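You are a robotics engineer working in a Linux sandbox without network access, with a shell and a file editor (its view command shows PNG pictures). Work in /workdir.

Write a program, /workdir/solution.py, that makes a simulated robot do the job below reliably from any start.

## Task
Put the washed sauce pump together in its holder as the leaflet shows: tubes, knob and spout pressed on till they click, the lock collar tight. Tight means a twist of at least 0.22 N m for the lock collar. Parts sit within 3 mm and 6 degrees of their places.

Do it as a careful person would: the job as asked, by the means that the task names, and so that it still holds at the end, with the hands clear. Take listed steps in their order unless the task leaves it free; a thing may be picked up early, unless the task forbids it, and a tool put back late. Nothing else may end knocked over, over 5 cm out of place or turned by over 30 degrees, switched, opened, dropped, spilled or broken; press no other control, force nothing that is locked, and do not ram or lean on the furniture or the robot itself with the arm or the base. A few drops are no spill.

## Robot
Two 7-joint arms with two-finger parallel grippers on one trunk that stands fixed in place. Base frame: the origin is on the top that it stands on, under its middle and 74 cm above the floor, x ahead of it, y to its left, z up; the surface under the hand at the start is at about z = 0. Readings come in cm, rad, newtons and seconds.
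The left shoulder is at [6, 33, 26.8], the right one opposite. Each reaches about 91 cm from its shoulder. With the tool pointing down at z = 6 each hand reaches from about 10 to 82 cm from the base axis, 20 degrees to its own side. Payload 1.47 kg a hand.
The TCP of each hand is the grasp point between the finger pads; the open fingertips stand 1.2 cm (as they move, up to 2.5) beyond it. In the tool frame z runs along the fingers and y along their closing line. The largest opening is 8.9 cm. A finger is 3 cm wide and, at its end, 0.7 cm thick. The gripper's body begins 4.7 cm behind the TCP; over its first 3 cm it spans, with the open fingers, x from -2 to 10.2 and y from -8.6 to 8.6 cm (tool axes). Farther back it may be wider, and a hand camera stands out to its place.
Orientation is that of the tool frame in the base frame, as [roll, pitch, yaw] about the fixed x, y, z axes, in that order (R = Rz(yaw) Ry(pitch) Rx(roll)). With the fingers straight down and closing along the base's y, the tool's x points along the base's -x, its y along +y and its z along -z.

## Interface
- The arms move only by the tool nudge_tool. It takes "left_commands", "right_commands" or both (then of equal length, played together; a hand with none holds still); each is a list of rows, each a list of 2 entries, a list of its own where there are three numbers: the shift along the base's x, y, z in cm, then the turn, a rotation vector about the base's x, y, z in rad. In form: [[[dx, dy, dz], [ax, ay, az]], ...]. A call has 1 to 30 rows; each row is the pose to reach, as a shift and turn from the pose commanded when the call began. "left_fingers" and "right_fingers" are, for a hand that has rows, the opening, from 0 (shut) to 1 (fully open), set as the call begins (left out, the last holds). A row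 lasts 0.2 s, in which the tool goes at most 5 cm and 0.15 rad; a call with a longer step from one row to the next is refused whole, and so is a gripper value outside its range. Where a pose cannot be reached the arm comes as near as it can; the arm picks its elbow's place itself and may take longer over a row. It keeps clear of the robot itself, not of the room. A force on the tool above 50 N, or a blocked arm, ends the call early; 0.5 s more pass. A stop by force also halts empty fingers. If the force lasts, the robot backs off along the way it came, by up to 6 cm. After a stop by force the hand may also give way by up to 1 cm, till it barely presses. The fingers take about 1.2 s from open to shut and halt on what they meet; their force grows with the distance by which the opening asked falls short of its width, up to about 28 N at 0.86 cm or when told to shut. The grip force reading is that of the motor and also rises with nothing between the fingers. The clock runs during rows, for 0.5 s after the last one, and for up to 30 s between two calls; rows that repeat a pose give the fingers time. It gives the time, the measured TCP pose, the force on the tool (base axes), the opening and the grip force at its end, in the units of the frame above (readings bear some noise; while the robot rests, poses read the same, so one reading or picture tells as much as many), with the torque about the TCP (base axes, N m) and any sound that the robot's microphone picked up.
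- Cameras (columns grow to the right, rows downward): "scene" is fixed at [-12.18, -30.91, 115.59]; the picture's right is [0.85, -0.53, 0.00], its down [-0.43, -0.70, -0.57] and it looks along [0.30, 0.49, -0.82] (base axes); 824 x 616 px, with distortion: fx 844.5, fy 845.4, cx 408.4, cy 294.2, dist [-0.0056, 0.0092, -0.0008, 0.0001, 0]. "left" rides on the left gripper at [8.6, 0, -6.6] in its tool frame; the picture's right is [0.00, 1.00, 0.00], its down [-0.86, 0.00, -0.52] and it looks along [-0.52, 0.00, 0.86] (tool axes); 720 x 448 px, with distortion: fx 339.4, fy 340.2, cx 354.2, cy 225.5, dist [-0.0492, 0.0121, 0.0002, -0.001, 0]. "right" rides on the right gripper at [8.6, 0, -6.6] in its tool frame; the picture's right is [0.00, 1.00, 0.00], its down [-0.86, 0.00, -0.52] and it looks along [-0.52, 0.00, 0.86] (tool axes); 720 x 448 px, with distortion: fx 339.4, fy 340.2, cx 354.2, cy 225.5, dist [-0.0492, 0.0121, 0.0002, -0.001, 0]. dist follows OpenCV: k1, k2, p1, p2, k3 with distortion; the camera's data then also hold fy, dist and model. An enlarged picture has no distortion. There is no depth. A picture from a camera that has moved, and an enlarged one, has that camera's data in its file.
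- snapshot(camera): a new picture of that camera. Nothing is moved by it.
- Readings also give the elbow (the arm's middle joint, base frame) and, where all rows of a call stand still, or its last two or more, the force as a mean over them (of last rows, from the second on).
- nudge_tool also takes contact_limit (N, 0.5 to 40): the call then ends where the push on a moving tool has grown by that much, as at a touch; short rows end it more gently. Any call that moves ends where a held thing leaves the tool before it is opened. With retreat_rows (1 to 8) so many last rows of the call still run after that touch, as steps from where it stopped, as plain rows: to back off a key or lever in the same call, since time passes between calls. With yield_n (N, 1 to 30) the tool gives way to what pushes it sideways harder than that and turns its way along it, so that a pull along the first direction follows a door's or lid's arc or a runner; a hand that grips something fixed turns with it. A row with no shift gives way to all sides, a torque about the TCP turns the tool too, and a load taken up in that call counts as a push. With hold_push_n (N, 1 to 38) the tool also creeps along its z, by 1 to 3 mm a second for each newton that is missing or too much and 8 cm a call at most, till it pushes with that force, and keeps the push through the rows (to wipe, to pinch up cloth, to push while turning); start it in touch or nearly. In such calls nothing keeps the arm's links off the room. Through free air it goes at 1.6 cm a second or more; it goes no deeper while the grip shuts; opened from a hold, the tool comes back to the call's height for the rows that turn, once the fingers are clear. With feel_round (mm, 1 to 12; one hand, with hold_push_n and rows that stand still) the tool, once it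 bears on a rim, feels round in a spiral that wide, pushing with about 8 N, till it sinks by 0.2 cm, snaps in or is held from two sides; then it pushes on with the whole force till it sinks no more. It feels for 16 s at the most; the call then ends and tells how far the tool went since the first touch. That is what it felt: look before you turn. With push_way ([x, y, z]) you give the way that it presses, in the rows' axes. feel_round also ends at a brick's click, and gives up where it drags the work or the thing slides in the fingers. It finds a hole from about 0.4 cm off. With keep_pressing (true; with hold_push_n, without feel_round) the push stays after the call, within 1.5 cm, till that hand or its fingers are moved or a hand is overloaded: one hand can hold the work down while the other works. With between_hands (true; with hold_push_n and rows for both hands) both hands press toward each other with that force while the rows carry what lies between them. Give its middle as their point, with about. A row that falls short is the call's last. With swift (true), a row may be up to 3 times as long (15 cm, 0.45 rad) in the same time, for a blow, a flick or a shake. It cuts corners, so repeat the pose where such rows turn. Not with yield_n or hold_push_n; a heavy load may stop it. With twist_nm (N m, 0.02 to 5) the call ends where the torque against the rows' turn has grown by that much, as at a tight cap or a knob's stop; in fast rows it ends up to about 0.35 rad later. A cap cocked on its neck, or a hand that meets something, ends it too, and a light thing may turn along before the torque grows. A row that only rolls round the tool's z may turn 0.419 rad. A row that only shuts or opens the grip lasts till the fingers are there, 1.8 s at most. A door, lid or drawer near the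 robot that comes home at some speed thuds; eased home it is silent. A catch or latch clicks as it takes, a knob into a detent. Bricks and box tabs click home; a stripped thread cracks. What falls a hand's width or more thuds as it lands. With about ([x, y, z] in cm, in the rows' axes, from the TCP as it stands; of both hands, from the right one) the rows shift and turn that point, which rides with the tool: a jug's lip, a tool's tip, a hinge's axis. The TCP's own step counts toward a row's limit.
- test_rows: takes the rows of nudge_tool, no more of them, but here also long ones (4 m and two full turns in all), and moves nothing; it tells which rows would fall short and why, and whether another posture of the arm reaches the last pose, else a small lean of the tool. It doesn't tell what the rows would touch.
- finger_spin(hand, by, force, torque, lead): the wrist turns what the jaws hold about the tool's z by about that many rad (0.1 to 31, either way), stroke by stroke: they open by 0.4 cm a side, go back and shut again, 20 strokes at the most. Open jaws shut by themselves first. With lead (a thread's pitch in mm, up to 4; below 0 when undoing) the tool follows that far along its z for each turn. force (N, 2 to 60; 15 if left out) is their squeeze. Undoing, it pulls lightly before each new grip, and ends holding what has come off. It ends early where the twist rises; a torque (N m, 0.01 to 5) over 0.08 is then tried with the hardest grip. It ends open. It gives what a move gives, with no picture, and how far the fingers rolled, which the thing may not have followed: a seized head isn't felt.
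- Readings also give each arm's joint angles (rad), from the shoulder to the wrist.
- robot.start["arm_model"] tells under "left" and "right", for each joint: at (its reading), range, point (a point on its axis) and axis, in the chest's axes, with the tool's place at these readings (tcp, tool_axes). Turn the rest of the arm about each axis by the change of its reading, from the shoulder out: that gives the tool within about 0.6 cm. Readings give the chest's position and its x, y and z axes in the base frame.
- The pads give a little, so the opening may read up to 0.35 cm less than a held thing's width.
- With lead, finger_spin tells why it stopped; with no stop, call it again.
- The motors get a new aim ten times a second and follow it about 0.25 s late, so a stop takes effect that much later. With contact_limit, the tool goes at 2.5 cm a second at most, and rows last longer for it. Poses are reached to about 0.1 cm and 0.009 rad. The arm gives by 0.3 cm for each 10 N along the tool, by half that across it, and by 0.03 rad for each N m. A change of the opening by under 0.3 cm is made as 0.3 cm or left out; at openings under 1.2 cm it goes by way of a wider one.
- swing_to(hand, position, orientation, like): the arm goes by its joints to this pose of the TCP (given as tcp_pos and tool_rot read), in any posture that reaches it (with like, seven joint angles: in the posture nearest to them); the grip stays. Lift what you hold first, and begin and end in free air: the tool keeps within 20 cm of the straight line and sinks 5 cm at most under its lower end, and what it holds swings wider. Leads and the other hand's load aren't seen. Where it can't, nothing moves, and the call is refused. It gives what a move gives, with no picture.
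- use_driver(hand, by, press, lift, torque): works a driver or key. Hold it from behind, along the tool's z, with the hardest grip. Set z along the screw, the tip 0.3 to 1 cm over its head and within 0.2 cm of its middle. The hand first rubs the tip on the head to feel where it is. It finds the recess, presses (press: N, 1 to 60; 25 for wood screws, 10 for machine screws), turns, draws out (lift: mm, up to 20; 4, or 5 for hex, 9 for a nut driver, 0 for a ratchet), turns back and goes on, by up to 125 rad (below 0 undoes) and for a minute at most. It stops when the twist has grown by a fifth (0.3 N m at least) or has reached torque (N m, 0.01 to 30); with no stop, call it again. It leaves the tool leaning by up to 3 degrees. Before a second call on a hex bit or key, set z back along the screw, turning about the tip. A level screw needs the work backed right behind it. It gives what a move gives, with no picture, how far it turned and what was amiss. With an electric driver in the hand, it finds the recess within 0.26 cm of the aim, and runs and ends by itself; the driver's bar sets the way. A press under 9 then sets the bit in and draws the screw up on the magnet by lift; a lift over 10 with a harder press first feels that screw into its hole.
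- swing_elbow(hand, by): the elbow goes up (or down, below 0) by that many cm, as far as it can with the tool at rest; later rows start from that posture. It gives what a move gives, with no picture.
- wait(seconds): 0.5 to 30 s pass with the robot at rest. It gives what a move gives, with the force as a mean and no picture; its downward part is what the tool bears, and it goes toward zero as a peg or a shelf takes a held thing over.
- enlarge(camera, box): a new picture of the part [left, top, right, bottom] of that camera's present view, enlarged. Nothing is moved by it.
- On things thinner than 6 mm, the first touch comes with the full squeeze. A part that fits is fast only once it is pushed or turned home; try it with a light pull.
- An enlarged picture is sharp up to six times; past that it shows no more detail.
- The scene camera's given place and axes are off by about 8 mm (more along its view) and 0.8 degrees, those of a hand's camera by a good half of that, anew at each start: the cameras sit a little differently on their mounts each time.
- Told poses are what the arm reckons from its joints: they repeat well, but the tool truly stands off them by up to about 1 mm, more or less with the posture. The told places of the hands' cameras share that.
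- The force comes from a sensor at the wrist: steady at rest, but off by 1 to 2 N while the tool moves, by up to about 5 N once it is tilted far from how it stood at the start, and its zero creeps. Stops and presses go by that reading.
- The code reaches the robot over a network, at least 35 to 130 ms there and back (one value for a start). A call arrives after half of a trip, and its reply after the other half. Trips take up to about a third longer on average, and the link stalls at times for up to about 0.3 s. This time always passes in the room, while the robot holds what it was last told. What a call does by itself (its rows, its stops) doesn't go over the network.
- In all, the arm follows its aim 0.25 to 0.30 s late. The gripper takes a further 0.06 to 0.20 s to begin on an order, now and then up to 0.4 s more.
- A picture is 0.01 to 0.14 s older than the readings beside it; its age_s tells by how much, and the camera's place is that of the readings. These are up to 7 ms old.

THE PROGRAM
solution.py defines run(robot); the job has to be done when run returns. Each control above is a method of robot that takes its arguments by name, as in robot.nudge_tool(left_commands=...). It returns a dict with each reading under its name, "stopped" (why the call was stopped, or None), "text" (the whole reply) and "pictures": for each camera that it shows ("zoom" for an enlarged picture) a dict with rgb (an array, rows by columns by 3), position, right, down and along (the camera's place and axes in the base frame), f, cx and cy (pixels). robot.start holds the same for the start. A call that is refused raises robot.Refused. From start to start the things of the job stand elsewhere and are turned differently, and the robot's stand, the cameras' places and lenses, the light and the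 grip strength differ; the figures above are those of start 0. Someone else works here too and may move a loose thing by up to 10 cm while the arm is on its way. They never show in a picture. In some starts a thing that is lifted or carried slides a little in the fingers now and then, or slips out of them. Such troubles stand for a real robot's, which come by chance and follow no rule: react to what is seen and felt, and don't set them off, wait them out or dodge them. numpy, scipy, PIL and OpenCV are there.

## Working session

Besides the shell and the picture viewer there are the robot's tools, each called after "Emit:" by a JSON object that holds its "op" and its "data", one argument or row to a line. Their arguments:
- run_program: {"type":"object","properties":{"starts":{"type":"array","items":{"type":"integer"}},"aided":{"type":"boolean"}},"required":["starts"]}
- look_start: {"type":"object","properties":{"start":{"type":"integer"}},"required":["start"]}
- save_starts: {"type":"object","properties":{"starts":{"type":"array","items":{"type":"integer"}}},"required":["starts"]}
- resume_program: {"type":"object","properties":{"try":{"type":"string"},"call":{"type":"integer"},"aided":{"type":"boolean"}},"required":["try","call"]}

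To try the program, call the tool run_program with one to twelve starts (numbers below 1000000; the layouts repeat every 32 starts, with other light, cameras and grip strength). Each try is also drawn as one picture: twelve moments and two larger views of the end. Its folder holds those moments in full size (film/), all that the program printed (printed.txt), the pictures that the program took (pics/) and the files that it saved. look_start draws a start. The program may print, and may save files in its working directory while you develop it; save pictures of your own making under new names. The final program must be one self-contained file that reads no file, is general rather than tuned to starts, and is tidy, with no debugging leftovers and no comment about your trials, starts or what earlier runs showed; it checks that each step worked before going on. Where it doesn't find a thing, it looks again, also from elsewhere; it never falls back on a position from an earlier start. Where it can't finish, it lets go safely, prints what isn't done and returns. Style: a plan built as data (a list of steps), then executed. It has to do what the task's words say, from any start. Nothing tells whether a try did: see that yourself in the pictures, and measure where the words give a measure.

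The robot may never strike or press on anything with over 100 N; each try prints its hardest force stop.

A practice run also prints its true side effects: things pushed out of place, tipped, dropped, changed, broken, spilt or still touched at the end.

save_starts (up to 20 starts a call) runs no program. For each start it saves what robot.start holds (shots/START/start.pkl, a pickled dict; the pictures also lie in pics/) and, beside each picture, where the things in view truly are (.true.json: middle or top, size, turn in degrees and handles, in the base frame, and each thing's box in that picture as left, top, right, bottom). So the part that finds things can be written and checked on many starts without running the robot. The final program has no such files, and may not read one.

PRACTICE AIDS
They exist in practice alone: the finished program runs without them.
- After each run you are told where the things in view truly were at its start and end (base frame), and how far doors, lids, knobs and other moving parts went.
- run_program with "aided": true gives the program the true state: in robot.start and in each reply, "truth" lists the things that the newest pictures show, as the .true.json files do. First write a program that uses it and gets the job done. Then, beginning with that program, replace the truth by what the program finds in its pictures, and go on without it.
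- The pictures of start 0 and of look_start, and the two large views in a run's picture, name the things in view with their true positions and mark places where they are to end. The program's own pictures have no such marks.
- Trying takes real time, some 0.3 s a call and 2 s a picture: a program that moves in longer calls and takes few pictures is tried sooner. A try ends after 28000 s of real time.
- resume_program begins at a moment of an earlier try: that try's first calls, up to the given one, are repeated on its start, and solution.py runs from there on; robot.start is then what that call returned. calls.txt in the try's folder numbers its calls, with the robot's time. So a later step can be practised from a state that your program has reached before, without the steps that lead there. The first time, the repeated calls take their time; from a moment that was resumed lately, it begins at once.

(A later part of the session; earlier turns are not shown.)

```bash
cd /workdir; sed -n 1,260p src/f_handling.py
```

```text
# ---------------------------------------------------------------- taking and setting down

@dataclass
class Grasp:
    """A way to take a part: the tool's pose in the part's frame, the width held and the opening to come with."""
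    T: np.ndarray
    width: float
    opening: float


# How each part is held when it is built in: its width there, and the point (x, z) between the fingertips.
FITTING = {"ball": (1.3, 0, 0.25), "barrel": (3.6, 0, 8.0), "tube": (1.6, 0, 8.0), "spring": (2.5, 0, 3.2),
           "plunger": (1.0, 0, 7.2), "cover": (5.6, 2, 0.2), "collar": (4.7, 0, 0.5), "ring": (2.6, 0, 0.25),
           "knob": (3.8, 0, 1.1), "spout": (2.8, 0, 0.9)}
# Where a part can be held to be moved, the best place first: its width, and a point (x, z) between the pads.
HOLDS = {
    "ball": ((1.3, 0, 0.65),),
    "barrel": tuple((3.6, 0, z) for z in (9.2, 5.0, 4.0, 2.4, 0.9)),
    "tube": (*((1.6, 0, z) for z in (9.8, 5.0, 11.3, 3.5)), (2.8, 0, 1.0)),
    "spring": ((2.5, 0, 3.3), (2.5, 0, 2.25)),
    "plunger": (*((1.0, 0, z) for z in (7.5, 5.5, 4.0, 9.2, 2.5)), (2.9, 0, 0.7)),
    "cover": tuple((5.6, x, 0.6) for x in (0, 2, -2, 4, -4)),
    "collar": ((4.7, 0, 1.1), (4.7, 0, 0.5)),
    "ring": ((2.6, 0, 0.8),),
    "knob": ((3.8, 0, 2.0), (2.2, 0, 0.7)),
    "spout": ((2.8, 0, 2.0), (2.8, 0, 0.9)),
}
KEYED = ("cover", "spout")          # the parts that are not round
TWO_ENDED = ("spring", "ring")      # the parts that have no top and bottom
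SQUAT = ("ring", "collar", "knob", "spout")     # the parts that may be let go a little over the table
# The cover can also be pinched lengthwise, with a finger's corner in its big hole: middle (x) and width.
PINCHES = ((-4.87, 2.26), (2.87, 6.26))
# Where on the pad an anchor may lie (across, back from the tip), and what that costs.
PAD_SPOTS = ((0, 1.2, 0), (0, 0.7, 0.2), (0, 0.4, 0.4), (0.7, 0.7, 0.6), (-0.7, 0.7, 0.6), (0.8, 0.4, 1.0),
             (-0.8, 0.4, 1.0), (1.2, 0.3, 2.0), (-1.2, 0.3, 2.0))
# How far each finger opens, the margin round the gripper, and what that costs.
CLEARANCES = ((1.0, 1.2, 0), (0.9, 0.6, 0.4), (0.6, 0.4, 1.0), (0.35, 0.2, 2.5))
FREE_RANGE = ((-17, -34, 0), (17, 35, 2 * np.pi))       # where parts may be set down: x, y, yaw in the station's frame
CUP_OPENINGS = (2.1, 1.75, 1.4)       # the fingers shut in these stages as their corners sink into the rack's cup
STEEPEST = np.radians(64)
EASY = 2.6          # a grasp that costs less has room to spare
SQUEEZE = 1.0       # so far under a part's width the fingers are told to shut
SHOVE = 6.0         # so far a part is pushed where no grasp fits
EMPTY_FLOOR = 12.0  # the empty hand crosses the table no lower than this


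def end_for_end(kind):
    return turned(pose(), [0, np.pi, 0], SHAPES[kind].middle)


def pinches(middle, width):
    """Tool poses in the cover's frame that put the fingers' corners into its thickness, on its centre line."""
    pitches = np.radians([22, 30, 40, 50, -22, -30, -40, -50])
    axes = downward(np.array([-np.pi / 2, np.pi / 2]))[:, None] @ rotation(np.outer(pitches, [0, 1, 0]))
    corners = np.c_[-1.6 * np.sign(pitches), 0 * pitches, 0 * pitches + tip(width)]
    aside = (0.6 / np.tan(2 * pitches) * [[1], [-1]])[..., None] * [0, 1, 0]
    return pose((middle, 0, 0.17) + aside - (axes @ corners[..., None])[..., 0], axes).reshape(-1, 4, 4)


def cup_pinches(rim):
    """Tool poses that hold the fingers' corners just over a cup's rim, where they can sink deepest into it."""
    pitches = np.array([0.7, 0.55, -0.55])
    corners = np.c_[-1.5 * np.sign(pitches), 0 * pitches, 0 * pitches + tip(CUP_OPENINGS[0])]
    aside = np.c_[-0.8 * np.sign(pitches) * np.cos(2 * pitches), 0 * pitches, 0 * pitches - 0.6]
    tools = pose(aside, rotation(np.outer(pitches, [0, 1, 0]))) @ pose(-corners)
    return (pose(rim, downward(ROUND))[:, None] @ tools).reshape(-1, 4, 4)


def fouls(shape, grasps, width):
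    """For grasps, whether the fingers would shut on or beside an edge that stands out beyond the width."""
    x, y, z = np.abs(apply(inverse(grasps), shape.creases[:, 0]) - (tip(width) - 3) * UP).T
    return ((x < 1.75) & (y > width / 2 + 0.1) & (y < width / 2 + 1.7) & (z < 3.3)).any(0)


@functools.cache
def grasp_tables(kind, fitting):
    """The ways to hold a part: for each, the width held, tool poses in the part's frame and their costs."""
    if fitting and kind != "ball":
        (width, x, z), yaws = FITTING[kind], ROUND[:1] if kind in KEYED else ROUND
        return [(width, pose((x, 0, z + tip(width)), downward(yaws)), 0 * yaws)]
    yaws = ROUND[::12] if kind == "cover" else ROUND
    axes = (downward(yaws)[:, None] @ rotation(np.outer(ROUND, [0, 1, 0]))).reshape(-1, 3, 3)
    tables = {}
    for (rank, (width, x, z)), (across, back, cost) in itertools.product(enumerate(HOLDS[kind]), PAD_SPOTS):
        grasps = pose((x, 0, z) - axes @ (across, 0, tip(width) - back), axes)
        grasps = grasps[~fouls(SHAPES[kind], grasps, width) & (back < 0.5 or kind != "ball")]
        grasps = np.r_[grasps, end_for_end(kind) @ grasps] if kind in TWO_ENDED else grasps
        tables.setdefault(width, []).append((grasps, np.full(len(grasps), 0.1 * rank + cost)))
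    return ([(width, *map(np.concatenate, zip(*found))) for width, found in tables.items()]
            + [(width, pinches(middle, width), 1.0) for middle, width in PINCHES if kind == "cover"])


def levelled(part):
    """The pose of a round part spun about its own axis so that its y axis is level."""
    if part.kind == "ball":
        return pose(part.middle - part.shape.middle)
    if part.kind in KEYED:
        return part.T
    T = part.T @ end_for_end(part.kind) if part.kind in TWO_ENDED and lean(part.T) > 2 else part.T
    axis = T[:3, 2]
    return pose(T[:3, 3], rotation(tipping(UP, axis)) @ spin(azimuth(axis) if 0.4 < lean(T) < 2.7 else 0.0))


def is_upright(part):
    return lean(levelled(part)) < 0.06


def lift_needed(tools, hand):
    """For tool poses, how much higher the gripper has to be to stay over the table; endless if it leans too far."""
    fingers, body = ((tools[..., 2, :3] @ corners_of(points).T).min(-1) + tools[..., 2, 3]
                     for points in (hand.fingers, hand.body))
    steep = (np.pi - lean(tools) < STEEPEST) & (np.abs(tools[..., 2, 1]) < 0.55)
    return np.where(steep, np.maximum(0.14 - fingers, 0.8 - body).clip(0), np.inf)


def landings(kind, grasps, width):
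    """For grasps, the best way to set the part down, upright if that can be: its cost, its pose at
    the origin, and how far over the table it has to be let go."""
    ways = rests(kind)
    costs = np.where(lean(ways) < 0.1, 0, 3 + 4 * lean(ways))
    if kind in TWO_ENDED:
        ways, costs = np.r_[ways, ways @ end_for_end(kind)], np.r_[costs, costs]
    spins = np.pi / 2 - azimuth(grasps[:, :3, 1]) + [[0], [np.pi]]
    ways = (ways[:, None, None] @ pose(axes=spin(spins * (kind not in KEYED)))).reshape(2 * len(ways), -1, 4, 4)
    tools = ways @ grasps
    lifts = lift_needed(tools, Hand(width))
    costs = (np.repeat(costs, 2)[:, None] + 1.5 * (np.pi - lean(tools)) + 3 * np.abs(tools[..., 2, 1])
             + 1.2 * lifts + (lifts > 0))
    costs[lifts > (1.7 if kind in SQUAT else 0)] = np.inf
    best = costs.argmin(0), np.arange(len(grasps))
    return costs[best], ways[best], lifts[best]


def alike(tools, tool):
    return np.linalg.norm((tools - tool) * [2, 2, 2, 1], axis=(-2, -1)) < 1.5


def clear_grasps(part, fitting, obstacles, failed):
    """The grasps that the gripper has room for, each after its cost; tool poses like the failed ones cost more."""
    own, others, found = Relief([part]), Relief(obstacles), []
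    for width, grasps, costs in grasp_tables(part.kind, fitting):
        tools, shut = part.T @ grasps, Hand(width)
        costs = costs + 1.5 * (np.pi - lean(tools)) + 6 * np.abs(tools[:, 2, 1])
        costs += sum(3 * alike(tools, tool) for tool in failed)
        keep = np.flatnonzero(lift_needed(tools, shut) == 0)
        keep = keep[shut.clears(others, tools[keep], 0.1)]
        keep = keep[part.shape.depth(apply(grasps[keep], shut.fingers)).max(1, initial=0) < 0.07]
        if len(keep) and not fitting:
            costs[keep] += landings(part.kind, grasps[keep], width)[0]
            keep = keep[costs[keep] < np.inf]
        for gap, margin, cost in CLEARANCES:
            hand = Hand(width + 2 * gap)
            fits = hand.clears(others, tools[keep], margin)
            fits[fits] = hand.clears(own, tools[keep[fits]], 0.2)
            found += [(costs[k] + cost, Grasp(grasps[k], width, width + 2 * gap)) for k in keep[fits]]
            keep = keep[~fits]
    return found


def clear_shoves(part, obstacles, count=8000):
    """Ways to push a part toward open ground with the shut fingers: cost, and the first and last tool pose."""
    others, hand, points, ways = Relief(obstacles), Hand(0.0), part.points(0.3), spin(ROUND)[:, :, 0]
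    lanes = points + steps(0, SHOVE, 0.5)[:, None, None] * ways[:, None, None]
    free = np.flatnonzero(others.gap(lanes, 0.1).min(1) > min(0, others.gap(points, 0.1)) - 0.15)
    if not len(free):
        return []
    chosen, aims = RANDOM.choice(free, count), RANDOM.choice(points, count) - 0.5 * UP
    room, rear, ways = others.distance(lanes[:, -1]).min(1)[chosen], (points @ ways.T).min(0)[chosen], ways[chosen]
    tilts = rotation(RANDOM.normal(0, 0.45, (count, 3)) * [1, 1, 0])
    tools = pose(axes=tilts @ downward(RANDOM.uniform(0, 2 * np.pi, count)))
    corners = apply(tools, corners_of(hand.fingers))
    behind = np.sum(aims * ways, 1) - rear + RANDOM.uniform(0.8, 3, count)
    tools = shifted(tools, aims - behind[:, None] * ways - corners[np.arange(count), corners[..., 2].argmin(1)])
    costs = (0.5 * (5 - room).clip(0) + 1.5 * (np.pi - lean(tools)) + aims[:, 2] - points[:, 2].min()
             + 2 * np.abs(np.cross(aims - part.middle, ways)[:, 2]) / part.shape.reach)
    keep = np.flatnonzero(lift_needed(shifted(tools, -0.1 * UP), hand) == 0)
    for along in steps(0, SHOVE + 1.5, 0.6):
        keep = keep[hand.clears(others, shifted(tools[keep], along * ways[keep]), 0.3)]
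    keep = keep[hand.clears(Relief([part]), tools[keep], 0.3)]
    return [(costs[k], (tools[k], shifted(tools[k], (SHOVE + 1.5) * ways[k]))) for k in keep]


class Handler:
    """Takes parts up and sets them down."""

    def __init__(self, scene):
        self.scene, self.rig = scene, scene.rig
        self.holding = None         # the name of the part in the hand
        self.failed = []            # the tool poses of grasps that have not worked

    @property
    def arm(self):
        return self.rig.working

    # -- planning

    def reachable(self, options, tool_of, relief):
        """Those of the options (cost, choice) whose tool pose the arm reaches, the cheapest first."""
        options = sorted(options, key=lambda option: option[0])
        for first in range(0, len(options), 120):
            tools = np.array([tool_of(choice) for _, choice in options[first:first + 120]])
            costs = self.arm.approaches(tools, relief)[0]
            yield from sorted(((cost + 0.5 * effort, choice) for (cost, choice), effort in zip(options[first:], costs)
                               if effort < np.inf), key=lambda option: option[0])

    def remoteness(self, spots):
        """How awkward it is for the working hand and for the left one, which builds, to be at these spots."""
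        strains = [0.3 * (np.abs(arm.distance(spots) - 41) - 13).clip(0) for arm in {self.arm, self.rig.left}]
        return sum(strains) + 0.2 * (24 - self.rig.right.distance(spots)).clip(0)

    def suits_right_arm(self, part):
        """Whether a part lies too near the left arm's base or too far from it, where the right arm may get at it."""
        left, right = (arm.distance(part.middle) for arm in self.rig.arms)
        return self.arm is self.rig.left and not REACH[0] < left < REACH[1] and REACH[0] < right < REACH[1] + 10

    def grasps(self, part, fitting, obstacles):
        part.T = levelled(part)
        return self.reachable(clear_grasps(part, fitting, obstacles, self.failed), lambda grasp: part.T @ grasp.T,
                              Relief(obstacles + [part]))

    def cheapest(self, part, fitting, obstacles):
        return next(self.grasps(part, fitting, obstacles), (np.inf,))[0]

    def shoves(self, part):
        others = self.scene.things(without=part)
        shoves = [(cost + self.remoteness(ends[1][:3, 3]), ends) for cost, ends in clear_shoves(part, others)]
        return self.reachable(shoves, lambda ends: ends[0], Relief(others))

    def free_places(self, part, grasp):
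        """Poses for a part at free spots of the table where the arm can set it down with this grasp."""
        scene = self.scene
        things = scene.things(without=part) + scene.pump() + scene.bases()
        relief, (_, (resting,), (lift,)) = Relief(things), landings(part.kind, grasp.T[None], grasp.width)
        resting = shifted(resting, -Thing(part.kind, resting).middle * [1, 1, 0])
        marks = RANDOM.uniform(*FREE_RANGE, (4000, 3))
        places = scene.station.T @ pose(marks * [1, 1, 0], spin(marks[:, 2])) @ resting
        outlines, spots = apply(places, scatter(part.shape.skin(0.3), 24)), places[:, :3, 3]
        room = relief.distance(outlines).min(1)
        costs = (0.5 * (6 - room).clip(0) + self.remoteness(spots) + RANDOM.uniform(0, 0.7, len(room))
                 + 0.15 * (17 - np.linalg.norm(marks[:, :2], axis=1)).clip(0)
                 + 0.12 * (np.abs(marks[:, 1]) - 24).clip(0) + 0.015 * np.linalg.norm(spots - part.middle, axis=1))
        fits = (room > 1.8) & (largest(np.abs(local(scene.station.T, outlines)) - (*WORK_ROOM, 99)).min(1) > 0.5)
        fits[fits] = Hand(grasp.width + 1.6).clears(relief, shifted(places[fits] @ grasp.T, (lift + 0.3) * UP), 0.8)
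        return (place for _, place in self.reachable(zip(costs[fits], places[fits]),
                                                     lambda place: shifted(place @ grasp.T, lift * UP), relief))

    def good_places(self, part, grasp):
        """The free places, first those from which the part is easy to take for building in or for standing up."""
        obstacles, poor = self.scene.things(without=part) + self.scene.pump(), []
        for place in itertools.islice(self.free_places(part, grasp), 30):
            moved = Thing(part.kind, place)
            cost = self.cheapest(moved, is_upright(moved), obstacles) - EASY * (not is_upright(moved))
            if cost < EASY:
                yield place
            else:
                poor.append((cost, place))
        yield from (place for _, place in sorted(poor, key=lambda option: option[0]))
```

```bash
cd /workdir; sed -n 260,500p src/f_handling.py
```

```text
    def lookout(self, tool, opening, relief):
        """A pose drawn back from a grasp, from which the hand's camera sees the part."""
        hand, above = Hand(opening), shifted(tool, 2.5 * UP)
        for rise in (0, 2, 4, 6):
            lookout = shifted(above, rise * UP - 4 * tool[:3, 2])
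            way = pose(np.linspace(above[:3, 3], lookout[:3, 3], 8)[1:], tool[:3, :3])
            if hand.clears(relief, way, 0.2).all():
                return lookout
        return shifted(tool, 6.5 * UP)

    def is_handy(self, name):
        """Whether a part stands upright and can be taken as it is built in, beside the pump as it will then be."""
        scene, part = self.scene, self.scene.parts[name]
        if not is_upright(part) or scene.lying_on(part) or scene.crowds_the_foot(part):
            return False
        others = scene.things(without=part)
        cost = self.cheapest(part, True, others + scene.pump(before=name))
        return cost < EASY or cost < self.cheapest(part, False, others) + 0.5

    def neighbours(self, part, waiting):
        """The names of the loose parts near this one, the nearest first."""
        apart = {name: np.linalg.norm(self.scene.parts[name].middle - part.middle) - self.scene.parts[name].shape.reach
                 for name in self.scene.loose() if name not in waiting}
        return sorted((name for name in apart if apart[name] < part.shape.reach + 8), key=apart.get)

    def in_the_way(self, part, waiting):
        """The names of the loose parts that keep the gripper from this one."""
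        near = {name: self.scene.parts[name] for name in self.neighbours(part, waiting)}
        fixed = [thing for thing in self.scene.things(without=part) if thing not in near.values()]
        for _, grasp in self.grasps(part, False, fixed):
            hand, tools = Hand(grasp.opening), (part.T @ grasp.T)[None]
            return [name for name in near if not hand.clears(Relief([near[name]]), tools, 0.6)[0]]
        return []

    # -- moves

    def approach(self, part, fitting):
        """Goes to the lookout of the best grasp that works, and gives that grasp or None."""
        relief, tried = Relief(self.scene.things()), []
        for _, grasp in itertools.islice(self.grasps(part, fitting, self.scene.things(without=part)), 400):
            tool = part.T @ grasp.T
            if len(tried) < 15 and not any(alike(tool, other) for other in tried):
                tried.append(tool)
                if ((fitting or next(self.free_places(part, grasp), None) is not None)
                        and self.arm.go(self.lookout(tool, grasp.opening, relief), relief,
                                        [shifted(tool, 2.5 * UP), tool], EMPTY_FLOOR, grasp.opening)):
                    return grasp
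        return None

    def take(self, name, fitting):
        """Takes a part up, as it is built in or to move it; False if there is no grasp for it."""
        arm, scene, part = self.arm, self.scene, self.scene.parts[name]
        grasp = self.approach(part, fitting)
        if not grasp:
            return False
        self.failed.append(part.T @ grasp.T)
        scene.look_closely(name)
        tool = part.T @ grasp.T
        if not arm.move(shifted(tool, 2.5 * UP), contact_limit=4):
            arm.settle(shifted(tool, 2.5 * UP))
            arm.sink(tool, 0.4, 4)
        reached = np.linalg.norm(arm.tool[:3, 3] - tool[:3, 3]) < 0.3
        if reached:
            arm.fingers(grasp.width - SQUEEZE)
        if not reached or abs(arm.width - grasp.width) > 0.3:
            arm.fingers(grasp.opening)
            arm.rise(3)
            scene.lose(name)
            raise Trouble(f"the fingers did not {'shut on' if reached else 'reach'} the {part.kind}")
        self.failed.pop()
        self.note_held(name, grasp.T)
        if fitting:
            scene.measure_load(scene.picture(arm.held.points(1.0)), [0.3, 0.12, 0.02, 0.005, 0.01, 0.05])
        arm.rise(2.5)
        return True

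    def note_held(self, name, grasp):
        """Notes a part as being in the hand, squared up between the fingers as in the grasp (a pose in its frame)."""
        arm, part = self.arm, self.scene.parts.pop(name)
        held = inverse(arm.tool) @ part.T
        held[:3, :3] = rotation([1, 0, 1] * turn_between(held, inverse(grasp))) @ held[:3, :3]
        held[1, 3] = inverse(grasp)[1, 3]
        if part.kind == "ball":
            held = pose(Thing("ball", held).middle * [1, 0, 1], downward(0.0)) @ pose(-part.shape.middle)
        arm.load, arm.load_width, self.holding = Thing(part.kind, held), arm.width, name
        del self.scene.unfound[name]

    def go_over_cup(self, ball):
        """Takes the fingers' corners over the cup, with the ball between them; False if that cannot be done."""
        arm, scene, relief = self.arm, self.scene, Relief(self.scene.things())
        rim = apply(scene.station.T, CUP)[0]
        tools = cup_pinches(rim)
        tools = tools[Hand(CUP_OPENINGS[0]).clears(relief, tools, 0.4)]
        costs = 10 * np.abs(np.cross(tools[:, :3, 1], ball.middle - rim)[:, 2]).clip(0.15) - 5 * tools[:, 2, 0]
        options = self.reachable(zip(costs, tools), lambda tool: shifted(tool, -1.5 * UP), relief)
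        for _, tool in itertools.islice(options, 10):
            if arm.go(shifted(tool, 4 * UP), relief, [shifted(tool, -1.5 * UP)], 0.0, 4.0):
                view, station = scene.picture(rim + 2 * circle(2, 1)), Thing("station", scene.station.T)
                fit(station, [view], [0.2, 0.2, 0, 0, 0, 0], 0.3, scene.parts.values(), pivot=rim)
                fit(ball, [view], [0.5, 0.5, 0, 0, 0, 0], 0.5, [station])
                over = shifted(tool, (station.T - scene.station.T)[:3, 3])
                arm.fingers(CUP_OPENINGS[0])
                arm.move(over)
                arm.settle(over)
                return True
        return False

    def fish_out(self, name):
        """Takes a ball up from the rack's cup, which is too narrow for more than the fingers' corners.

        Each time that the fingers shut over the ball they roll it toward the cup's middle, where they can take it."""
        arm, ball = self.arm, self.scene.parts[name]
        ball.T = pose((*ball.middle[:2], RACK))
        arm.rise(EMPTY_FLOOR - arm.aim[2, 3])
        for _ in range(8):
            if not self.go_over_cup(ball):
                return False
            arm.tare()
            arm.sink(shifted(arm.aim, -1.6 * UP), 0.15, 2)
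            for opening in (*CUP_OPENINGS[1:], 0.2):
                arm.push(3.5, 0.8, 0.1)
                arm.fingers(opening)
            arm.sink(shifted(arm.aim, 2.5 * UP), 0.25, 20)
            if arm.width > 0.9:
                ball.T = pose((*apply(self.scene.station.T, CUP)[0, :2], RACK + 2.5))
                self.note_held(name, inverse(ball.T) @ arm.tool)
                return True
        self.scene.lose(name)
        raise Trouble("the fingers did not get the ball out of the cup")

    def let_go(self, gap):
        """Opens the fingers by so much a side."""
        arm = self.arm
        self.scene.parts[self.holding] = arm.held
        arm.load = self.holding = None
        arm.fingers(arm.load_width + 2 * gap)

    def set_down(self):
        """Sets the part in the hand down on a free spot."""
        arm, scene, name = self.arm, self.scene, self.holding
        grasp, relief = Grasp(inverse(arm.load.T), arm.width, arm.width), Relief(scene.things())
        lift = landings(arm.load.kind, grasp.T[None], grasp.width)[2][0]
        for place in itertools.islice(self.good_places(arm.held, grasp), 8):
            tool = shifted(place @ grasp.T, lift * UP)
            if arm.go(shifted(tool, 1.5 * UP), relief, [tool]):
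                break
        else:
            raise Trouble(f"no free place was found for the {arm.load.kind}")
        scene.measure_load(scene.picture(arm.held.points(1.0)), [0.15, 0.05, 0.3, 0.01, 0.08, 0.02])
        tool = shifted(place @ inverse(arm.load.T), lift * UP)
        arm.move(shifted(tool, 1.2 * UP))
        arm.sink(shifted(tool, -0.8 * UP), 0.2, 2.5)
        self.let_go(0.8)
        scene.parts[name].T = place
        lookout = self.lookout(arm.aim, arm.width, Relief(scene.things()))
        arm.travel(arm.line(arm.aim, shifted(arm.aim, 2.5 * UP), lookout))
        scene.look_closely(name)

    def shove(self, name):
        """Pushes a part along the table with the shut fingers; False if there is no room for that."""
        arm, scene = self.arm, self.scene
        for _, (start, end) in itertools.islice(self.shoves(scene.parts[name]), 12):
            if arm.go(shifted(start, 4 * UP), Relief(scene.things()), [start, end], EMPTY_FLOOR, 0.0):
                if not arm.sink(start, 0.4, 4):
                    arm.sink(end, 0.3, 7)
                    arm.move(shifted(arm.aim, 0.5 * unit((start - end)[:3, 3])))
                arm.rise(4)
                scene.lose(name)
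                return True
        return False

    def work_with(self, arm):
        """Parks the other arm and brings this one out, with its camera fitted."""
        scene = self.scene
        if not self.rig.other(arm).park():
            raise Trouble(f"the {self.rig.other(arm).side} arm could not be parked")
        self.rig.working = arm
        if arm.parked:
            arm.parked = False
            arm.swing(arm.present_polar(), Relief(scene.things()))
            if not arm.calibrated and (views := scene.tour(SURVEY)):
                scene.fit_mount(views)

    def move_aside(self, name, waiting=()):
        """Moves a part to a free spot and stands it up there.

        Where no grasp fits, it makes room, has the right arm do it, or pushes the part."""
        scene, part = self.scene, self.scene.parts[name]
        blockers = [other for other in scene.lying_on(part) if other not in waiting]
        if not blockers and (self.fish_out(name) if scene.lies_in_cup(part) else self.take(name, False)):
            return self.set_down()
        blockers = blockers or self.in_the_way(part, (name, *waiting))
        if not blockers and self.suits_right_arm(part):
            self.work_with(self.rig.right)
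            self.move_aside(name, waiting)
            return self.work_with(self.rig.left)
        if not blockers and not self.shove(name):
            blockers = self.neighbours(part, (name, *waiting))
            if not blockers:
                raise Trouble(f"no grasp was found for the {part.kind}")
        return self.move_aside(blockers[0], (*waiting, name)) if blockers else None

    def locate(self, name):
        """Makes sure that the table is known and this part is found on it."""
        scene = self.scene
        if scene.stale:
            scene.take_stock(scene.tour(SURVEY))
        if name not in scene.parts and "cover" in scene.loose() and scene.parts["cover"].middle[2] > 0.6:
            self.move_aside("cover")
            scene.take_stock(scene.tour(SURVEY))
        if name not in scene.parts:
            scene.take_stock(scene.tour(SECOND_SURVEY))
        if name not in scene.parts:
            scene.stale = True
            raise Trouble(f"the {kind_of(name)} was not found")

    def make_handy(self, name):
        for _ in range(6):
            self.locate(name)
            if self.is_handy(name):
                return
            self.move_aside(name)
        raise Trouble(f"the {kind_of(name)} could not be laid ready")

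    def empty_hand(self):
        """After a trouble: notes a part that has left the fingers, or sets down one that is still in them."""
        arm = self.arm
        if arm.load_gone:
            self.scene.lose(self.holding)
            arm.load = self.holding = None
            arm.rise(3)
        elif arm.load:
            self.set_down()
```

```bash
cd /workdir; cat src/g_building.py
```

```text
# ---------------------------------------------------------------- building

WORK_YAW = -np.pi / 2       # parts are built in with the hand's camera on this side of the station
TRIES = 8
# What is added to the aim (x, y in the station's frame) at each try to set a part on.
NUDGES = ((0, 0), (0, 0), (0, 0.15), (0, 0), (0, -0.15), (0.15, 0), (0, 0), (-0.15, 0))
# How far each guide may stand aside at its lower end, and how far it may lean.
PLAY = {"foot": (0.2, 0.004), "barrel": (0.15, 0.02), "tube": (0.15, 0.02), "plunger": (0.15, 0.04)}
HARDEST = 47.0              # N: the hardest press
FLANGED = ("barrel", "tube")        # the parts that the fingertips press by a flange
INNER = ("ball", "spring", "plunger")       # the parts that go into their guide, not over it
ASKEW = (0.055, 0.085)      # so far the spout may point aside: as it is put on, and after it has been turned
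STROKE = 0.9                # the hand turns the collar from so far on one side of WORK_YAW to the other
LAST_STROKE = 0.3           # the same for the strokes that tighten it
# N m: the twist at which the collar begins to seat, the least that is accepted, and the one aimed at.
SNUG, ENOUGH, TIGHT = 0.11, 0.27, 0.33


@dataclass(frozen=True)
class Step:
    """A step of the job.  Heights are those of the part over its seat."""
    part: str
    action: str             # the method of Builder that does it
    onto: tuple = ()        # what guides the part on its way down, each with the height at which they meet
    home: float = 0.0       # below this height it is on, and may be let go or pressed or screwed home
    peek: tuple = (0, 0, 0)     # how far aside (in tool axes) it is held while its place is looked at
    firm: float = 9.0       # N: so hard it may be pushed on a rim to slide in
    rests_on: str = ""      # a hidden part that it must be felt to come down on

    def __str__(self):
        return f"{self.action.replace('_', ' ')} ({self.part})"

    @property
    def clear(self):
        """The height from which the part is lowered."""
        return self.onto[0][1] + 3


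class Builder:
    """Carries out the steps of the plan."""

    def __init__(self, robot):
        self.rig = Rig(robot)
        self.scene = Scene(self.rig)
        self.handler = Handler(self.scene)
        self.done, self.misses = set(), Counter()
        self.trim = np.zeros(3)     # what is added to the aim while a part is lowered

    @property
    def arm(self):
        return self.rig.working

    def has_done(self, step):
        return step in self.done and (step.part in self.scene.built or not step.onto)

    def carry_out(self, step):
        """Tries a step; False if it has not worked."""
        self.done.discard(step)
        try:
            self.handler.empty_hand()
            if self.arm is self.rig.right:
                self.handler.work_with(self.rig.left)
            getattr(self, step.action)(step)
            self.done.add(step)
        except Trouble as trouble:
            print(f"{step}: {trouble}")
        return step in self.done

    def withdraw(self):
        """Lets go of anything that is still held, and lifts the hand clear."""
        arm = self.arm
        for action in (self.handler.empty_hand, self.put_down_here, lambda: arm.fingers(arm.width + 0.8),
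                       lambda: arm.rise(GATE - arm.tool[2, 3])):
            try:
                action()
            except Trouble as trouble:
                print(f"withdraw: {trouble}")

    def put_down_here(self):
        if self.arm.load and not self.arm.load_gone:
            self.arm.sink(shifted(self.arm.aim, -(self.arm.held.points(0.5)[:, 2].min() + 0.5) * UP), 0.3, 3)
            self.handler.let_go(0.8)
        self.arm.load = None

    # -- getting ready

    def survey(self, _):
        """Parks the right hand, and finds the holder, the rack, the leaflet and the parts."""
        scene = self.scene
        found = scene.find_station()
        self.rig.right.park()
        if not found:
            self.arm.go(turned(shifted(self.arm.aim, 2 * UP), 0.5 * UP, self.arm.aim[:3, 3]), Relief([]), floor=GATE)
            raise Trouble("the holder was not seen")
        views = scene.tour(SURVEY)
        if len(views) < 4 or not scene.calibrate(views):
            raise Trouble("the holder does not fit the pictures")
        scene.take_stock(views)

    def clear_foot(self, _):
        """Moves away what lies on the foot or stands too near it."""
        scene = self.scene
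        for name in WANTED:
            for _ in range(TRIES):
                self.handler.locate(name)
                if not scene.crowds_the_foot(scene.parts[name]):
                    break
                self.handler.move_aside(name)
            else:
                raise Trouble(f"the {kind_of(name)} could not be moved away")

    def lay_ready(self, step):
        self.handler.make_handy(step.part)

    # -- bringing a part to its place

    def height(self, step):
        return self.arm.held.T[2, 3] - self.scene.seat(step.part)[2, 3]

    def tool_for(self, step, height):
        """The tool pose at which the part in the hand stands upright so far over its seat."""
        seat, load = shifted(self.scene.seat(step.part), height * UP), self.arm.load
        if load.kind not in KEYED:
            seat[:3, :3] = self.scene.foot.T[:3, :3] @ spin(azimuth(downward(WORK_YAW) @ load.T[:3, 0]))
        return seat @ inverse(load.T)

    def aside(self, name, z):
        """How far from its place a guide stands at a height over the table."""
        if name == "foot":
            return np.zeros(3)
        part = self.scene.parts[name]
        along = min(z - part.T[2, 3], part.shape.solids[-1].high[2])
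        return (part.T[:3, 3] + along * part.T[:3, 2] - self.scene.seat(name)[:3, 3]) * [1, 1, 0]

    def way(self, step, height):
        """The tool pose at which the part in the hand is in line with its guides, so far over its seat."""
        scene, tool = self.scene, self.tool_for(step, height)
        (first, _), (last, mouth) = step.onto[0], step.onto[-1]
        a, b = (self.aside(name, scene.seat(step.part)[2, 3] + height) for name in (first, last))
        share = ramp(height - mouth, 0.3, 1.5)
        if first != last:
            p, q = (scene.seat(name)[:3, 3] * [1, 1, 0] for name in (first, last))
            tool = turned(tool, np.cross(q - p, b - a) / ((q - p) @ (q - p) + 0.01), share * p + (1 - share) * q)
        return shifted(tool, share * a + (1 - share) * b + self.trim)

    def measure_guide(self, name, view):
        """Fits the foot or a part that is built in to a picture."""
        scene, (shift, tilt) = self.scene, PLAY[name]
        thing = scene.foot if name == "foot" else scene.parts[name]
        seen, others = Thing(thing.kind, thing.T), [*scene.things(without=thing), self.arm.held]
        slack = [shift, shift, 0.01, tilt, tilt, 0.01]
        if fit(seen, [view], slack, shift + 8 * tilt, others, pivot=thing.T[:3, 3]) > 0.3:
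            thing.T = pose(seen.T[:3, 3] * [1, 1, 0], spin(azimuth(seen.T[:3, 0]))) if name == "foot" else seen.T

    def line_up(self, step):
        """Brings the part over its place by a picture of both."""
        arm, scene = self.arm, self.scene
        over = self.tool_for(step, step.clear)
        peek = over @ pose(step.peek)
        if np.linalg.norm((arm.aim - over)[:2, 3]) < 1 and np.linalg.norm(turn_between(arm.aim, over)) < 0.2:
            arm.travel(arm.line(arm.aim, shifted(arm.aim, (peek - arm.aim)[2, 3] * UP), peek))
        elif not arm.go(peek, Relief(scene.things()), [over, self.tool_for(step, 0)]):
            raise Trouble("the arm found no way to the pump")
        rims = [scene.seat(step.part if name == "foot" else name)[:3, 3] * [1, 1, 0] + 2 * circle(2, 1)
                + (scene.seat(step.part)[2, 3] + mouth - 1.5) * UP for name, mouth in step.onto]
        view = scene.picture(arm.held.points(1.0), *rims)
        if not (scene.measure_load(view, [0.05, 0.03, 0.4, 0.005, 0.02, 0.02])
                or scene.measure_load(view, [0.5, 0.05, 0.8, 0.01, 0.15, 0.1])):
            raise Trouble(f"the {arm.load.kind} does not sit in the fingers as it should")
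        for name, _ in step.onto:
            self.measure_guide(name, view)
        start = self.way(step, step.clear - 0.2)
        arm.travel(arm.line(arm.aim, shifted(start, (arm.aim - start)[2, 3] * UP), start))
        arm.tare()

    def clicked(self):
        """Whether a snap was heard since the part was taken."""
        return any("snap" in sound for sound in self.rig.heard)

    def off_the_rim(self, step):
        """The way that leads a part off the rim on which it stands, as the torque tells where the two touch."""
        arm, scene = self.arm, self.scene
        guide, _ = min(step.onto, key=lambda met: abs(met[1] - self.height(step)))
        axis, z = scene.seat(step.part if guide == "foot" else guide)[:3, 3], arm.held.T[2, 3]
        lever = ((z - arm.tool[2, 3]) * arm.force + 100 * np.cross(UP, arm.torque)) / max(arm.force[2], 1)
        way = unit((arm.tool[:3, 3] + lever - axis - self.aside(guide, z)) * [1, 1, 0])
        return -way if arm.load.kind in INNER else way

    def lower(self, step, end):
        """Lowers the part along its way to the height end or to where it rests; False if it stays on a rim."""
        arm, rims = self.arm, 0
        nudge, stops = self.trim.copy(), [mouth + over for _, mouth in step.onto for over in (1.9, 1.1, 0.45)] + [end]
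        for _ in range(len(stops) + 14):
            stop = next((stop for stop in stops if stop < self.height(step) - 0.25), end)
            path = [self.way(step, height) for height in steps(self.height(step), stop, 0.25)[1:]]
            if not arm.run(path, contact_limit=3):
                if stop == end:
                    return True
                self.trim += ((arm.aim @ arm.load.T - arm.held.T)[:3, 3] + nudge - self.trim) * [0.6, 0.6, 0]
                continue
            touch = arm.tool[:3, 3]
            if self.height(step) > step.home:
                arm.push(step.firm, 0.25, 0.12)
            if self.height(step) <= step.home:
                return True
            stuck = arm.tool[2, 3] > touch[2] - 0.15
            given = 0.12 * self.off_the_rim(step) if stuck else (arm.tool[:3, 3] - touch) * [1, 1, 0]
            nudge, self.trim, rims = nudge + given, self.trim + given, rims + stuck
            if rims > 3 or np.linalg.norm(nudge) > 0.45:
                break
            if stuck:
                arm.move(self.way(step, self.height(step) + 0.9))
        return False

    def set_on(self, step, end=-0.8):
        """Takes the part and brings it down onto its place, unless it is there already."""
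        arm, scene = self.arm, self.scene
        if step.part in scene.built:
            return None
        self.handler.make_handy(step.part)
        if not self.handler.take(step.part, True):
            self.handler.move_aside(step.part)
            raise Trouble("the arm found no way to the part")
        self.rig.heard.clear()
        try:
            for _ in range(3):
                self.trim = scene.foot.T[:3, :2] @ NUDGES[self.misses[step] % len(NUDGES)]
                self.line_up(step)
                if self.lower(step, end):
                    return None
                self.misses[step] += 1
            raise Trouble("it would not go on")
        except Trouble:
            if np.linalg.norm((arm.held.T - scene.seat(step.part))[:2, 3]) > 1:
                raise
            if not arm.load_gone:
                self.lift_off(step)
                raise
        self.leave(step)
        return self.check(step, step.home)

    def lift_off(self, step):
        self.arm.rise(step.clear - step.peek[2] - self.height(step))

    def let_go(self, step, gap):
        """Opens the fingers, and notes the part as standing on its place."""
        if self.arm.load:
            place, seat = self.arm.held.T[:2, 3], self.scene.seat(step.part)
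            if step.action != "drop_in":
                seat[:2, 3] = place
            self.handler.let_go(gap)
            self.scene.parts[step.part].T = seat
            self.scene.built.add(step.part)

    def leave(self, step):
        """Lets go of the part on its place, and lifts the hand over the pump."""
        self.let_go(step, 0.6)
        top = max(self.scene.parts[name].points(0.5)[:, 2].max() for name in self.scene.built)
        self.arm.rise(max(top, 6) + 4 - self.arm.aim[2, 3])

    def seen(self, step, high=0.0):
        """Whether pictures show a part on its place, or no more than `high` over it; notes how it sits."""
        arm, scene, part = self.arm, self.scene, self.scene.parts[step.part]
        place = part.T
        for turn, slack in ((STROKE, 0.15), (-2 * STROKE, 0.3), (0, 0.5)):
            view = scene.picture(part.points(1.0))
            for height in np.arange(0, high + 0.1, 0.4):
                part.T = shifted(place, height * UP)
                fit_swivelled(part, [view], slack * np.array([1, 1, 0.13, 0.07, 0.07, 0.2]), slack + 0.05,
                              scene.things(without=part))
                score, sight = scene.shown(part, [view])
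                part.T = shifted(part.T, -height * UP) if score > 0.4 else place
                if score > 0.4 or sight < 0.18:
                    return True
            arm.travel(arm.line(arm.aim, turned(shifted(arm.aim, 1.5 * UP), turn * UP, arm.aim[:3, 3])))
        return False

    def check(self, step, high=0.0):
        if not self.seen(step, high):
            self.scene.lose(step.part)
            raise Trouble("it is not seen on its place")

    # -- the ways to build a part in

    def drop_in(self, step):
        """Holds the part into its place as far as the fingers allow, and lets it go."""
        self.set_on(step, end=step.home - 0.1)
        self.leave(step)
        self.check(step)

    def slide_on(self, step):
        """Slides the part down its guides till it rests."""
        self.set_on(step)
        if self.arm.load and self.height(step) < -0.55 and step.rests_on:
            self.lift_off(step)
            self.scene.lose(step.rests_on)
            raise Trouble(f"the {step.rests_on} was not felt under it")
        if self.arm.load and self.height(step) > 0.15:
            self.arm.push(8, self.height(step), 0.15)
            self.arm.relax()
        self.leave(step)
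        self.check(step)

    def press_on(self, step):
        """Presses a part home till it clicks: in the grip as hard as that holds, and else from on top."""
        self.set_on(step)
        if self.arm.load and not self.clicked():
            self.arm.push(HARDEST if step.part in FLANGED else 12, 2.0, 0.2)
            self.arm.relax()
        self.leave(step)
        if not self.clicked():
            self.press_from_above(step)
        if not self.clicked():
            self.check(step, step.home)
            raise Trouble("it did not click")
        self.seen(step)

    def press_from_above(self, step):
        """Presses on a part's top with the fingertips."""
        arm, part, opening = self.arm, self.scene.parts[step.part], 2.6 * (step.part == "barrel")
        top = pose(apply(part.T, part.shape.solids[0].high[2] * UP[None])[0] + tip(opening) * UP,
                   self.scene.foot.T[:3, :3] @ downward(WORK_YAW))
        over = shifted(top, (step.home + 0.6) * UP)
        arm.fingers(opening)
        arm.travel(arm.line(arm.aim, shifted(top, (arm.aim - top)[2, 3] * UP), over))
        arm.settle(over)
        arm.tare()
        arm.sink(shifted(arm.aim, -(step.home + 1.1) * UP), 0.2, 3)
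        arm.push(HARDEST, 2.0, 0.2)
        arm.relax()
        self.leave(step)
        arm.fingers(5)

    def askew(self, step):
        """By how much a part that is built in is seen to be turned from how the leaflet shows it."""
        if not self.seen(step):
            raise Trouble("it is not seen on its place")
        return wrap(azimuth(self.scene.parts[step.part].T[:3, 0]) - azimuth(self.scene.seat(step.part)[:3, 0]))

    def swivel(self, step):
        """Turns a part that is built in about its own axis, until it points the right way."""
        arm, seat = self.arm, self.scene.seat(step.part)
        (width, (grasp,), _), = grasp_tables(step.part, True)
        for allowed in np.linspace(*ASKEW, 6):
            askew = self.askew(step)
            if abs(askew) < allowed:
                return
            grip = turned(seat @ grasp, askew * UP, seat[:3, 3])
            arm.fingers(width + 1.2)
            arm.travel(arm.line(arm.aim, shifted(grip, (arm.aim - grip)[2, 3] * UP)))
            if not arm.sink(grip, 0.4, 4):
                arm.fingers(width - SQUEEZE)
                arm.run([turned(grip, turn * UP, seat[:3, 3]) for turn in steps(0, -askew, 0.015)[1:]], twist_nm=0.2)
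                arm.fingers(width + 1.2)
            self.leave(step)
        raise Trouble("it does not point the right way")

    def screw_on(self, step):
        """Sets the collar on the thread and turns it, stroke by stroke, until it is tight."""
        arm = self.arm
        self.set_on(step)
        if arm.load:
            arm.push(2.0, 0.3, 0.1)
            self.turn(apply(arm.tool, arm.load.T[None, :3, 3] * [1, 0, 1])[0], STROKE, 0.05)
            self.let_go(step, 0.4)
        else:
            arm.fingers(FITTING["collar"][0] + 1.6)
        tight = self.wind(step)
        self.leave(step)
        if not tight:
            self.check(step, step.home)
            raise Trouble("it did not get tight")

    def wind(self, step):
        """Turns the collar in long strokes while it runs freely, then in short ones; whether it has got tight."""
        arm, width, seat = self.arm, FITTING["collar"][0], self.scene.seat(step.part)[:3, 3]
        snug, twists = False, []
        for _ in range(28):
            yaw = WORK_YAW + (LAST_STROKE if snug else STROKE)
            grip = pose(seat + 2.9 * UP, self.scene.foot.T[:3, :3] @ downward(yaw))
            arm.travel(arm.line(arm.aim, shifted(grip, (arm.aim - grip)[2, 3] * UP), grip))
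            arm.tare()
            arm.fingers(width - SQUEEZE)
            if abs(arm.width - width) > 0.4:
                arm.fingers(width + 0.8)
                return False
            if snug:
                twists.append(self.tighten(seat))
                snug = twists[-1] > SNUG + 0.03
            else:
                snug = self.turn(seat, 2 * STROKE, 0.12) or arm.torque[2] > SNUG
            arm.fingers(width + 0.8)
            if max(twists, default=0) > TIGHT or sum(twist > ENOUGH for twist in twists) > 1:
                return True
        return False

    def turn(self, axis, angle, drop):
        """Turns the hand clockwise about the upright through a point; gives the reason if it was stopped."""
        arm = self.arm
        return arm.run([shifted(turned(arm.aim, -part * angle * UP, axis), -part * drop * UP)
                        for part in steps(0, 1, 0.061 / angle)[1:]], twist_nm=SNUG + 0.02)

    def tighten(self, axis):
        """Turns the hand on in small steps until the collar is tight; gives the greatest twist."""
        arm, greatest = self.arm, 0.0
        for _ in range(round(2 * LAST_STROKE / 0.025)):
            stopped = arm.run([turned(arm.aim, -part * 0.025 * UP, axis) for part in (0.5, 1)])
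            greatest = max(greatest, arm.torque[2])
            if stopped or greatest > TIGHT:
                break
        return greatest
```

```bash
cd /workdir; cat dev/plantest.py; cat dev/harness.py; diff dev/src_031_pre/c_arm.py src/c_arm.py | grep -n -i park; grep -n -i park dev/src_031_pre/*.py
```

```text
exec(open('/workdir/dev/vis.py').read())
def scene_for(s):
    d=rundir(s); R=FakeRobot(d); B=Builder(R); sc=B.scene
    f=pickle.load(open(f'/workdir/dev/found/{s}.pkl','rb'))
    if 'readings' not in f:
        f['readings']={k:v for k,v in pics(d)[-1]['readings'].items() if k!='pictures'}; pickle.dump(f,open(f'/workdir/dev/found/{s}.pkl','wb'))
    B.rig.readings.update(f['readings']); B.arm.aim=B.arm.tool; B.rig.readings['right_joint angles']=PARKED*(-1.0)**np.arange(1,8)
    sc.station,sc.foot=Thing('station',f['station']),Thing('foot',f['station']); sc.leaflets=[Thing('leaflet',f['leaflet'])]
    sc.parts={n:Thing(*p) for n,p in f['parts'].items()}
    return B
def simulate(B,label,verbose=True):
    sc,H=B.scene,B.handler; out=[]; t0=time.time(); st={}
    def take(name,fitting):
        part=sc.parts[name]
        for c,g in itertools.islice(H.grasps(part,False,sc.things(without=part)),40):
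            rel=Relief(sc.things()); tool=part.T@g.T
            if B.arm.approaches(np.array([H.lookout(tool,g.opening,rel),shifted(tool,2.5*UP)]),rel)[0].max()==np.inf: continue
            pl=next(H.good_places(part,g),None)
            if pl is not None:
                out.append(f"{name} {np.degrees(lean(part.T)):.0f}>{np.degrees(lean(pl)):.0f} c{c:.1f} g{(g.opening-g.width)/2:.1f} t{np.degrees(np.pi-lean(part.T@g.T)):.0f}/{np.degrees(np.pi-lean(pl@g.T)):.0f}"+(f' w{g.width}' if g.width!=FITTING[part.kind][0] else ''))
                part.T=pl; return True
        out.append(f'({name} none)'); return False
    H.take=take; H.set_down=lambda:None; H.locate=lambda n:None
    for step in PLAN[1:]:
        try:
            if step.action=='clear_foot': B.clear_foot(step); continue
            H.make_handy(step.part)
            if step.onto: sc.parts[step.part].T=sc.seat(step.part); sc.built.add(step.part)
            elif step.part==PLAN[[p.action for p in PLAN].index('press_on')-1].part: out.append('#')
        except (Trouble,KeyError) as e: out.append(f'**{e}**'); break
    bad='**' in ''.join(out)
    print(label,f'{time.time()-t0:.0f}s',' | '.join(out) if verbose or bad else len(out)-1,flush=True); return bad
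if __name__=='__main__':
    for s in sys.argv[1:]: simulate(scene_for(int(s)),s)


# ======== dev harness
import pickle,time,traceback
np.set_printoptions(precision=2,suppress=True,linewidth=200)
NAMES={'valve ball':'ball','return spring':'spring','plunger':'plunger','pump cover':'cover','portion ring':'ring','outlet tube':'tube','lock collar':'collar','red knob':'knob','swivel spout':'spout','pump barrel':'barrel','valve foot':'foot'}
DEV=dict(log='log.txt',truth=[],spy=None)
def log(*a):
    with open(DEV['log'],'a') as f: print(*a,file=f)
def _pack(r):
    r=dict(r)
    if r.get('pictures'): r['pictures']={n:{**p,'rgb':cv2.imencode('.png',p['rgb'])[1]} for n,p in r['pictures'].items()}
    return r
class Spy:
    def __init__(s,robot,record=True):
        s.r=robot; s.start=robot.start; s.Refused=robot.Refused; s.n=0; DEV['spy']=s
        s.out=open('replies.pkl','wb') if record else None
        if s.out: pickle.dump(_pack(robot.start),s.out)
    def __getattr__(s,name):
        def f(**k):
            s.n+=1
            try: r=getattr(s.r,name)(**k)
            except s.r.Refused as e:
                if s.out: pickle.dump((name,str(e)),s.out); s.out.flush()
                log(s.n,name,'REFUSED',str(e)[:200]); raise
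            if s.out: pickle.dump((name,_pack(r)),s.out); s.out.flush()
            if r.get('truth'): DEV['truth']=r['truth']
            h='right' if 'right_commands' in k or k.get('hand')=='right' else 'left'
            opt=' '.join(f"{a.split('_')[-1]}={round(b,2) if isinstance(b,float) else b}" for a,b in k.items() if 'commands' not in a and a not in('position','orientation','like','hand'))
            if name=='wait': pass
            elif h+'_tcp_pos' in r:
                extra={a:str(b)[:80] for a,b in r.items() if a not in('stopped','text','t','truth','pictures','chest position','chest axes') and not a.startswith(('left_','right_')) and 'joints allow' not in a and 'so far' not in a and 'stopped in' not in a}
                st=(r['stopped'] or '').replace('the force on the tool changed by as much as was asked','touch').replace('stopped in ','').replace(' (left hand)','').split(';')[0][:70]
                log(s.n,f"t{r['t']:.0f}",name[:2]+h[0],len(k.get(h+'_commands',())),opt,'p',*r[h+'_tcp_pos'],'r',*r[h+'_tool_rot'],'F',*r[h+'_force'],'M',*r[h+'_wrist_torque'],'w',r[h+'_grip_width'],st,extra or '')
            elif name=='test_rows':
                if 'every row' not in r['text']: log(s.n,'test',h,r['text'][:200].replace('\n',' '))
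            else: log(s.n,name,opt)
            return r
        return f
def _vs(thing):
    c=[t for t in DEV['truth'] if NAMES.get(t['name'])==thing.kind]
    s=f"{thing.middle} lean {np.degrees(lean(thing.T)):.1f}"
    if not c: return s
    t=min(c,key=lambda t:np.linalg.norm(t['centre']-thing.middle))
    return s+f" err {thing.middle-t['centre']} tilt {t['tilt']}"
def _wrap(owner,name,after):
    old=getattr(owner,name)
    def new(*a,**k):
        r=old(*a,**k); after(r,*a,**k); return r
    setattr(owner,name,new)
_search,_fit=search,fit
def search(kind,*a):
    DEV['quiet']=True; th,sc=_search(kind,*a); DEV['quiet']=False
    log('  SEARCH',kind,f'{sc:.2f}',th and _vs(th)); return th,sc
def fit(thing,views,slack,*a,**k):
    T0=thing.T; m0=thing.middle; q=_fit(thing,views,slack,*a,**k)
    if len(views)==1 and np.any(slack): log('  fit',thing.kind,f'q {q:.2f} moved',thing.middle-m0,np.degrees(turn_between(T0,thing.T)).round(1),'at',_vs(thing))
    return q
_wrap(Scene,'shown',lambda r,s,p,v:log('  shown',p.kind,f'{r[0]:.2f} sight {r[1]:.2f} views {len(v)}'))
_wrap(Scene,'calibrate',lambda r,s,v:log('  CALIB',r,len(v),s.station.T[:3,3],s.arm.mount_error[:3,3],len(s.leaflets)))
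_wrap(Handler,'approach',lambda r,s,p,fit_:log('  APPROACH',p.kind,fit_,r and f'w {r.width:.1f} open {r.opening:.1f} tilt {np.degrees(np.pi-lean(p.T@r.T)):.0f}'))
_wrap(Builder,'lower',lambda r,s,st,*a:log('  LOWER',st.part,r,f'height {s.height(st):.2f}','held',s.arm.held.T[:2,3],'trim',s.trim))
_wrap(Builder,'line_up',lambda r,s,st:log('  LINEUP',st.part,s.trim,'held',s.arm.held.T[:3,3],'targets',*[(s.way(st,m+.3)@s.arm.load.T)[:2,3] for _,m in st.onto],'load y',round(s.arm.load.T[1,3],2)))
_carry=Builder.carry_out
def _carry_out(s,step):
    DEV['step']=step.action+' '+step.part; log(f'== {step.action} {step.part} call {DEV["spy"].n} cpu {time.process_time():.0f}'); return _carry(s,step)
Builder.carry_out=_carry_out
_print=print
def print(*a,**k):
    if 'file' in k: return _print(*a,**k)
    log('!!',*a); _print(*a)
_run=run
def run(robot):
    try: _run(Spy(robot))
    except Exception: log('CRASH',traceback.format_exc()); raise
    log(f'END cpu {time.process_time():.0f}')
def _dump(view,s,*a,**k):
    with open(DEV.get('states','states.pkl'),'ab') as f:
        pickle.dump(dict(n=DEV['spy'].n,parts={n:(p.kind,p.T) for n,p in s.parts.items()},built=set(s.built),station=s.station.T,foot=s.foot.T,leaflets=[l.T for l in s.leaflets],
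                         load=s.arm.load and (s.arm.load.kind,s.arm.load.T),mount_error=s.arm.mount_error.copy(),step=DEV.get('step'),aim=s.arm.aim),f)
_wrap(Scene,'picture',_dump)
_tool_for=Builder.tool_for
def _skew(s,step,height):   # TEST: put the spout on askew
    T=_tool_for(s,step,height)
    return turned(T,0.15*UP,s.scene.seat(step.part)[:3,3]) if step.part=='spout' and SKEW else T
Builder.tool_for=_skew
SKEW=False
_wrap(Builder,'off_the_rim',lambda r,s,st:log('  RIM',st.part,r[:2],f'height {s.height(st):.2f}','held',s.arm.held.T[:2,3]))
_wrap(Scene,'fit_mount',lambda r,s,v:log('  MOUNT',s.arm.side,s.arm.calibrated,len(v),r[:3,3],s.arm.mount_error[:3,3]))
5:> PARKING, PARKED = np.array([12.0, 66.0, 38.0]), np.array([2.6, 0, -1.1, 1.7, 0, 1.44, 1.4])
8:>         self.calibrated = self.parked = False
36:>     def park(self):
39:>         if not self.parked and self.go(pose(PARKING * [1, self.sign, 1], downward(0.0)), leaflets, floor=28):
40:>             self.swing_to(PARKED * self.sign ** np.arange(1, 8))
41:>             self.parked = True
42:>         return self.parked
47:>     """The robot with its latest readings.  One arm works while the other is parked."""
dev/src_031_pre/g_building.py:5:PARKING = pose((12, -66, 38), downward(0.0))        # where the right hand goes to be out of the way
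dev/src_031_pre/g_building.py:6:PARKED = np.array([-2.6, 0, 1.1, 1.7, 0, 1.44, -1.4])       # its posture from there on, with the shoulder turned away
dev/src_031_pre/g_building.py:86:        """Parks the right hand, and finds the holder, the rack, the leaflet and the parts."""
dev/src_031_pre/g_building.py:89:        if right.tool[1, 3] > PARKING[1, 3] + 2:
dev/src_031_pre/g_building.py:90:            if right.go(PARKING, Relief([Thing("leaflet", pose((50, y, 0))) for y in (-50, -10, 30, 70)]), floor=28):
dev/src_031_pre/g_building.py:91:                right.swing_to(PARKED)
```

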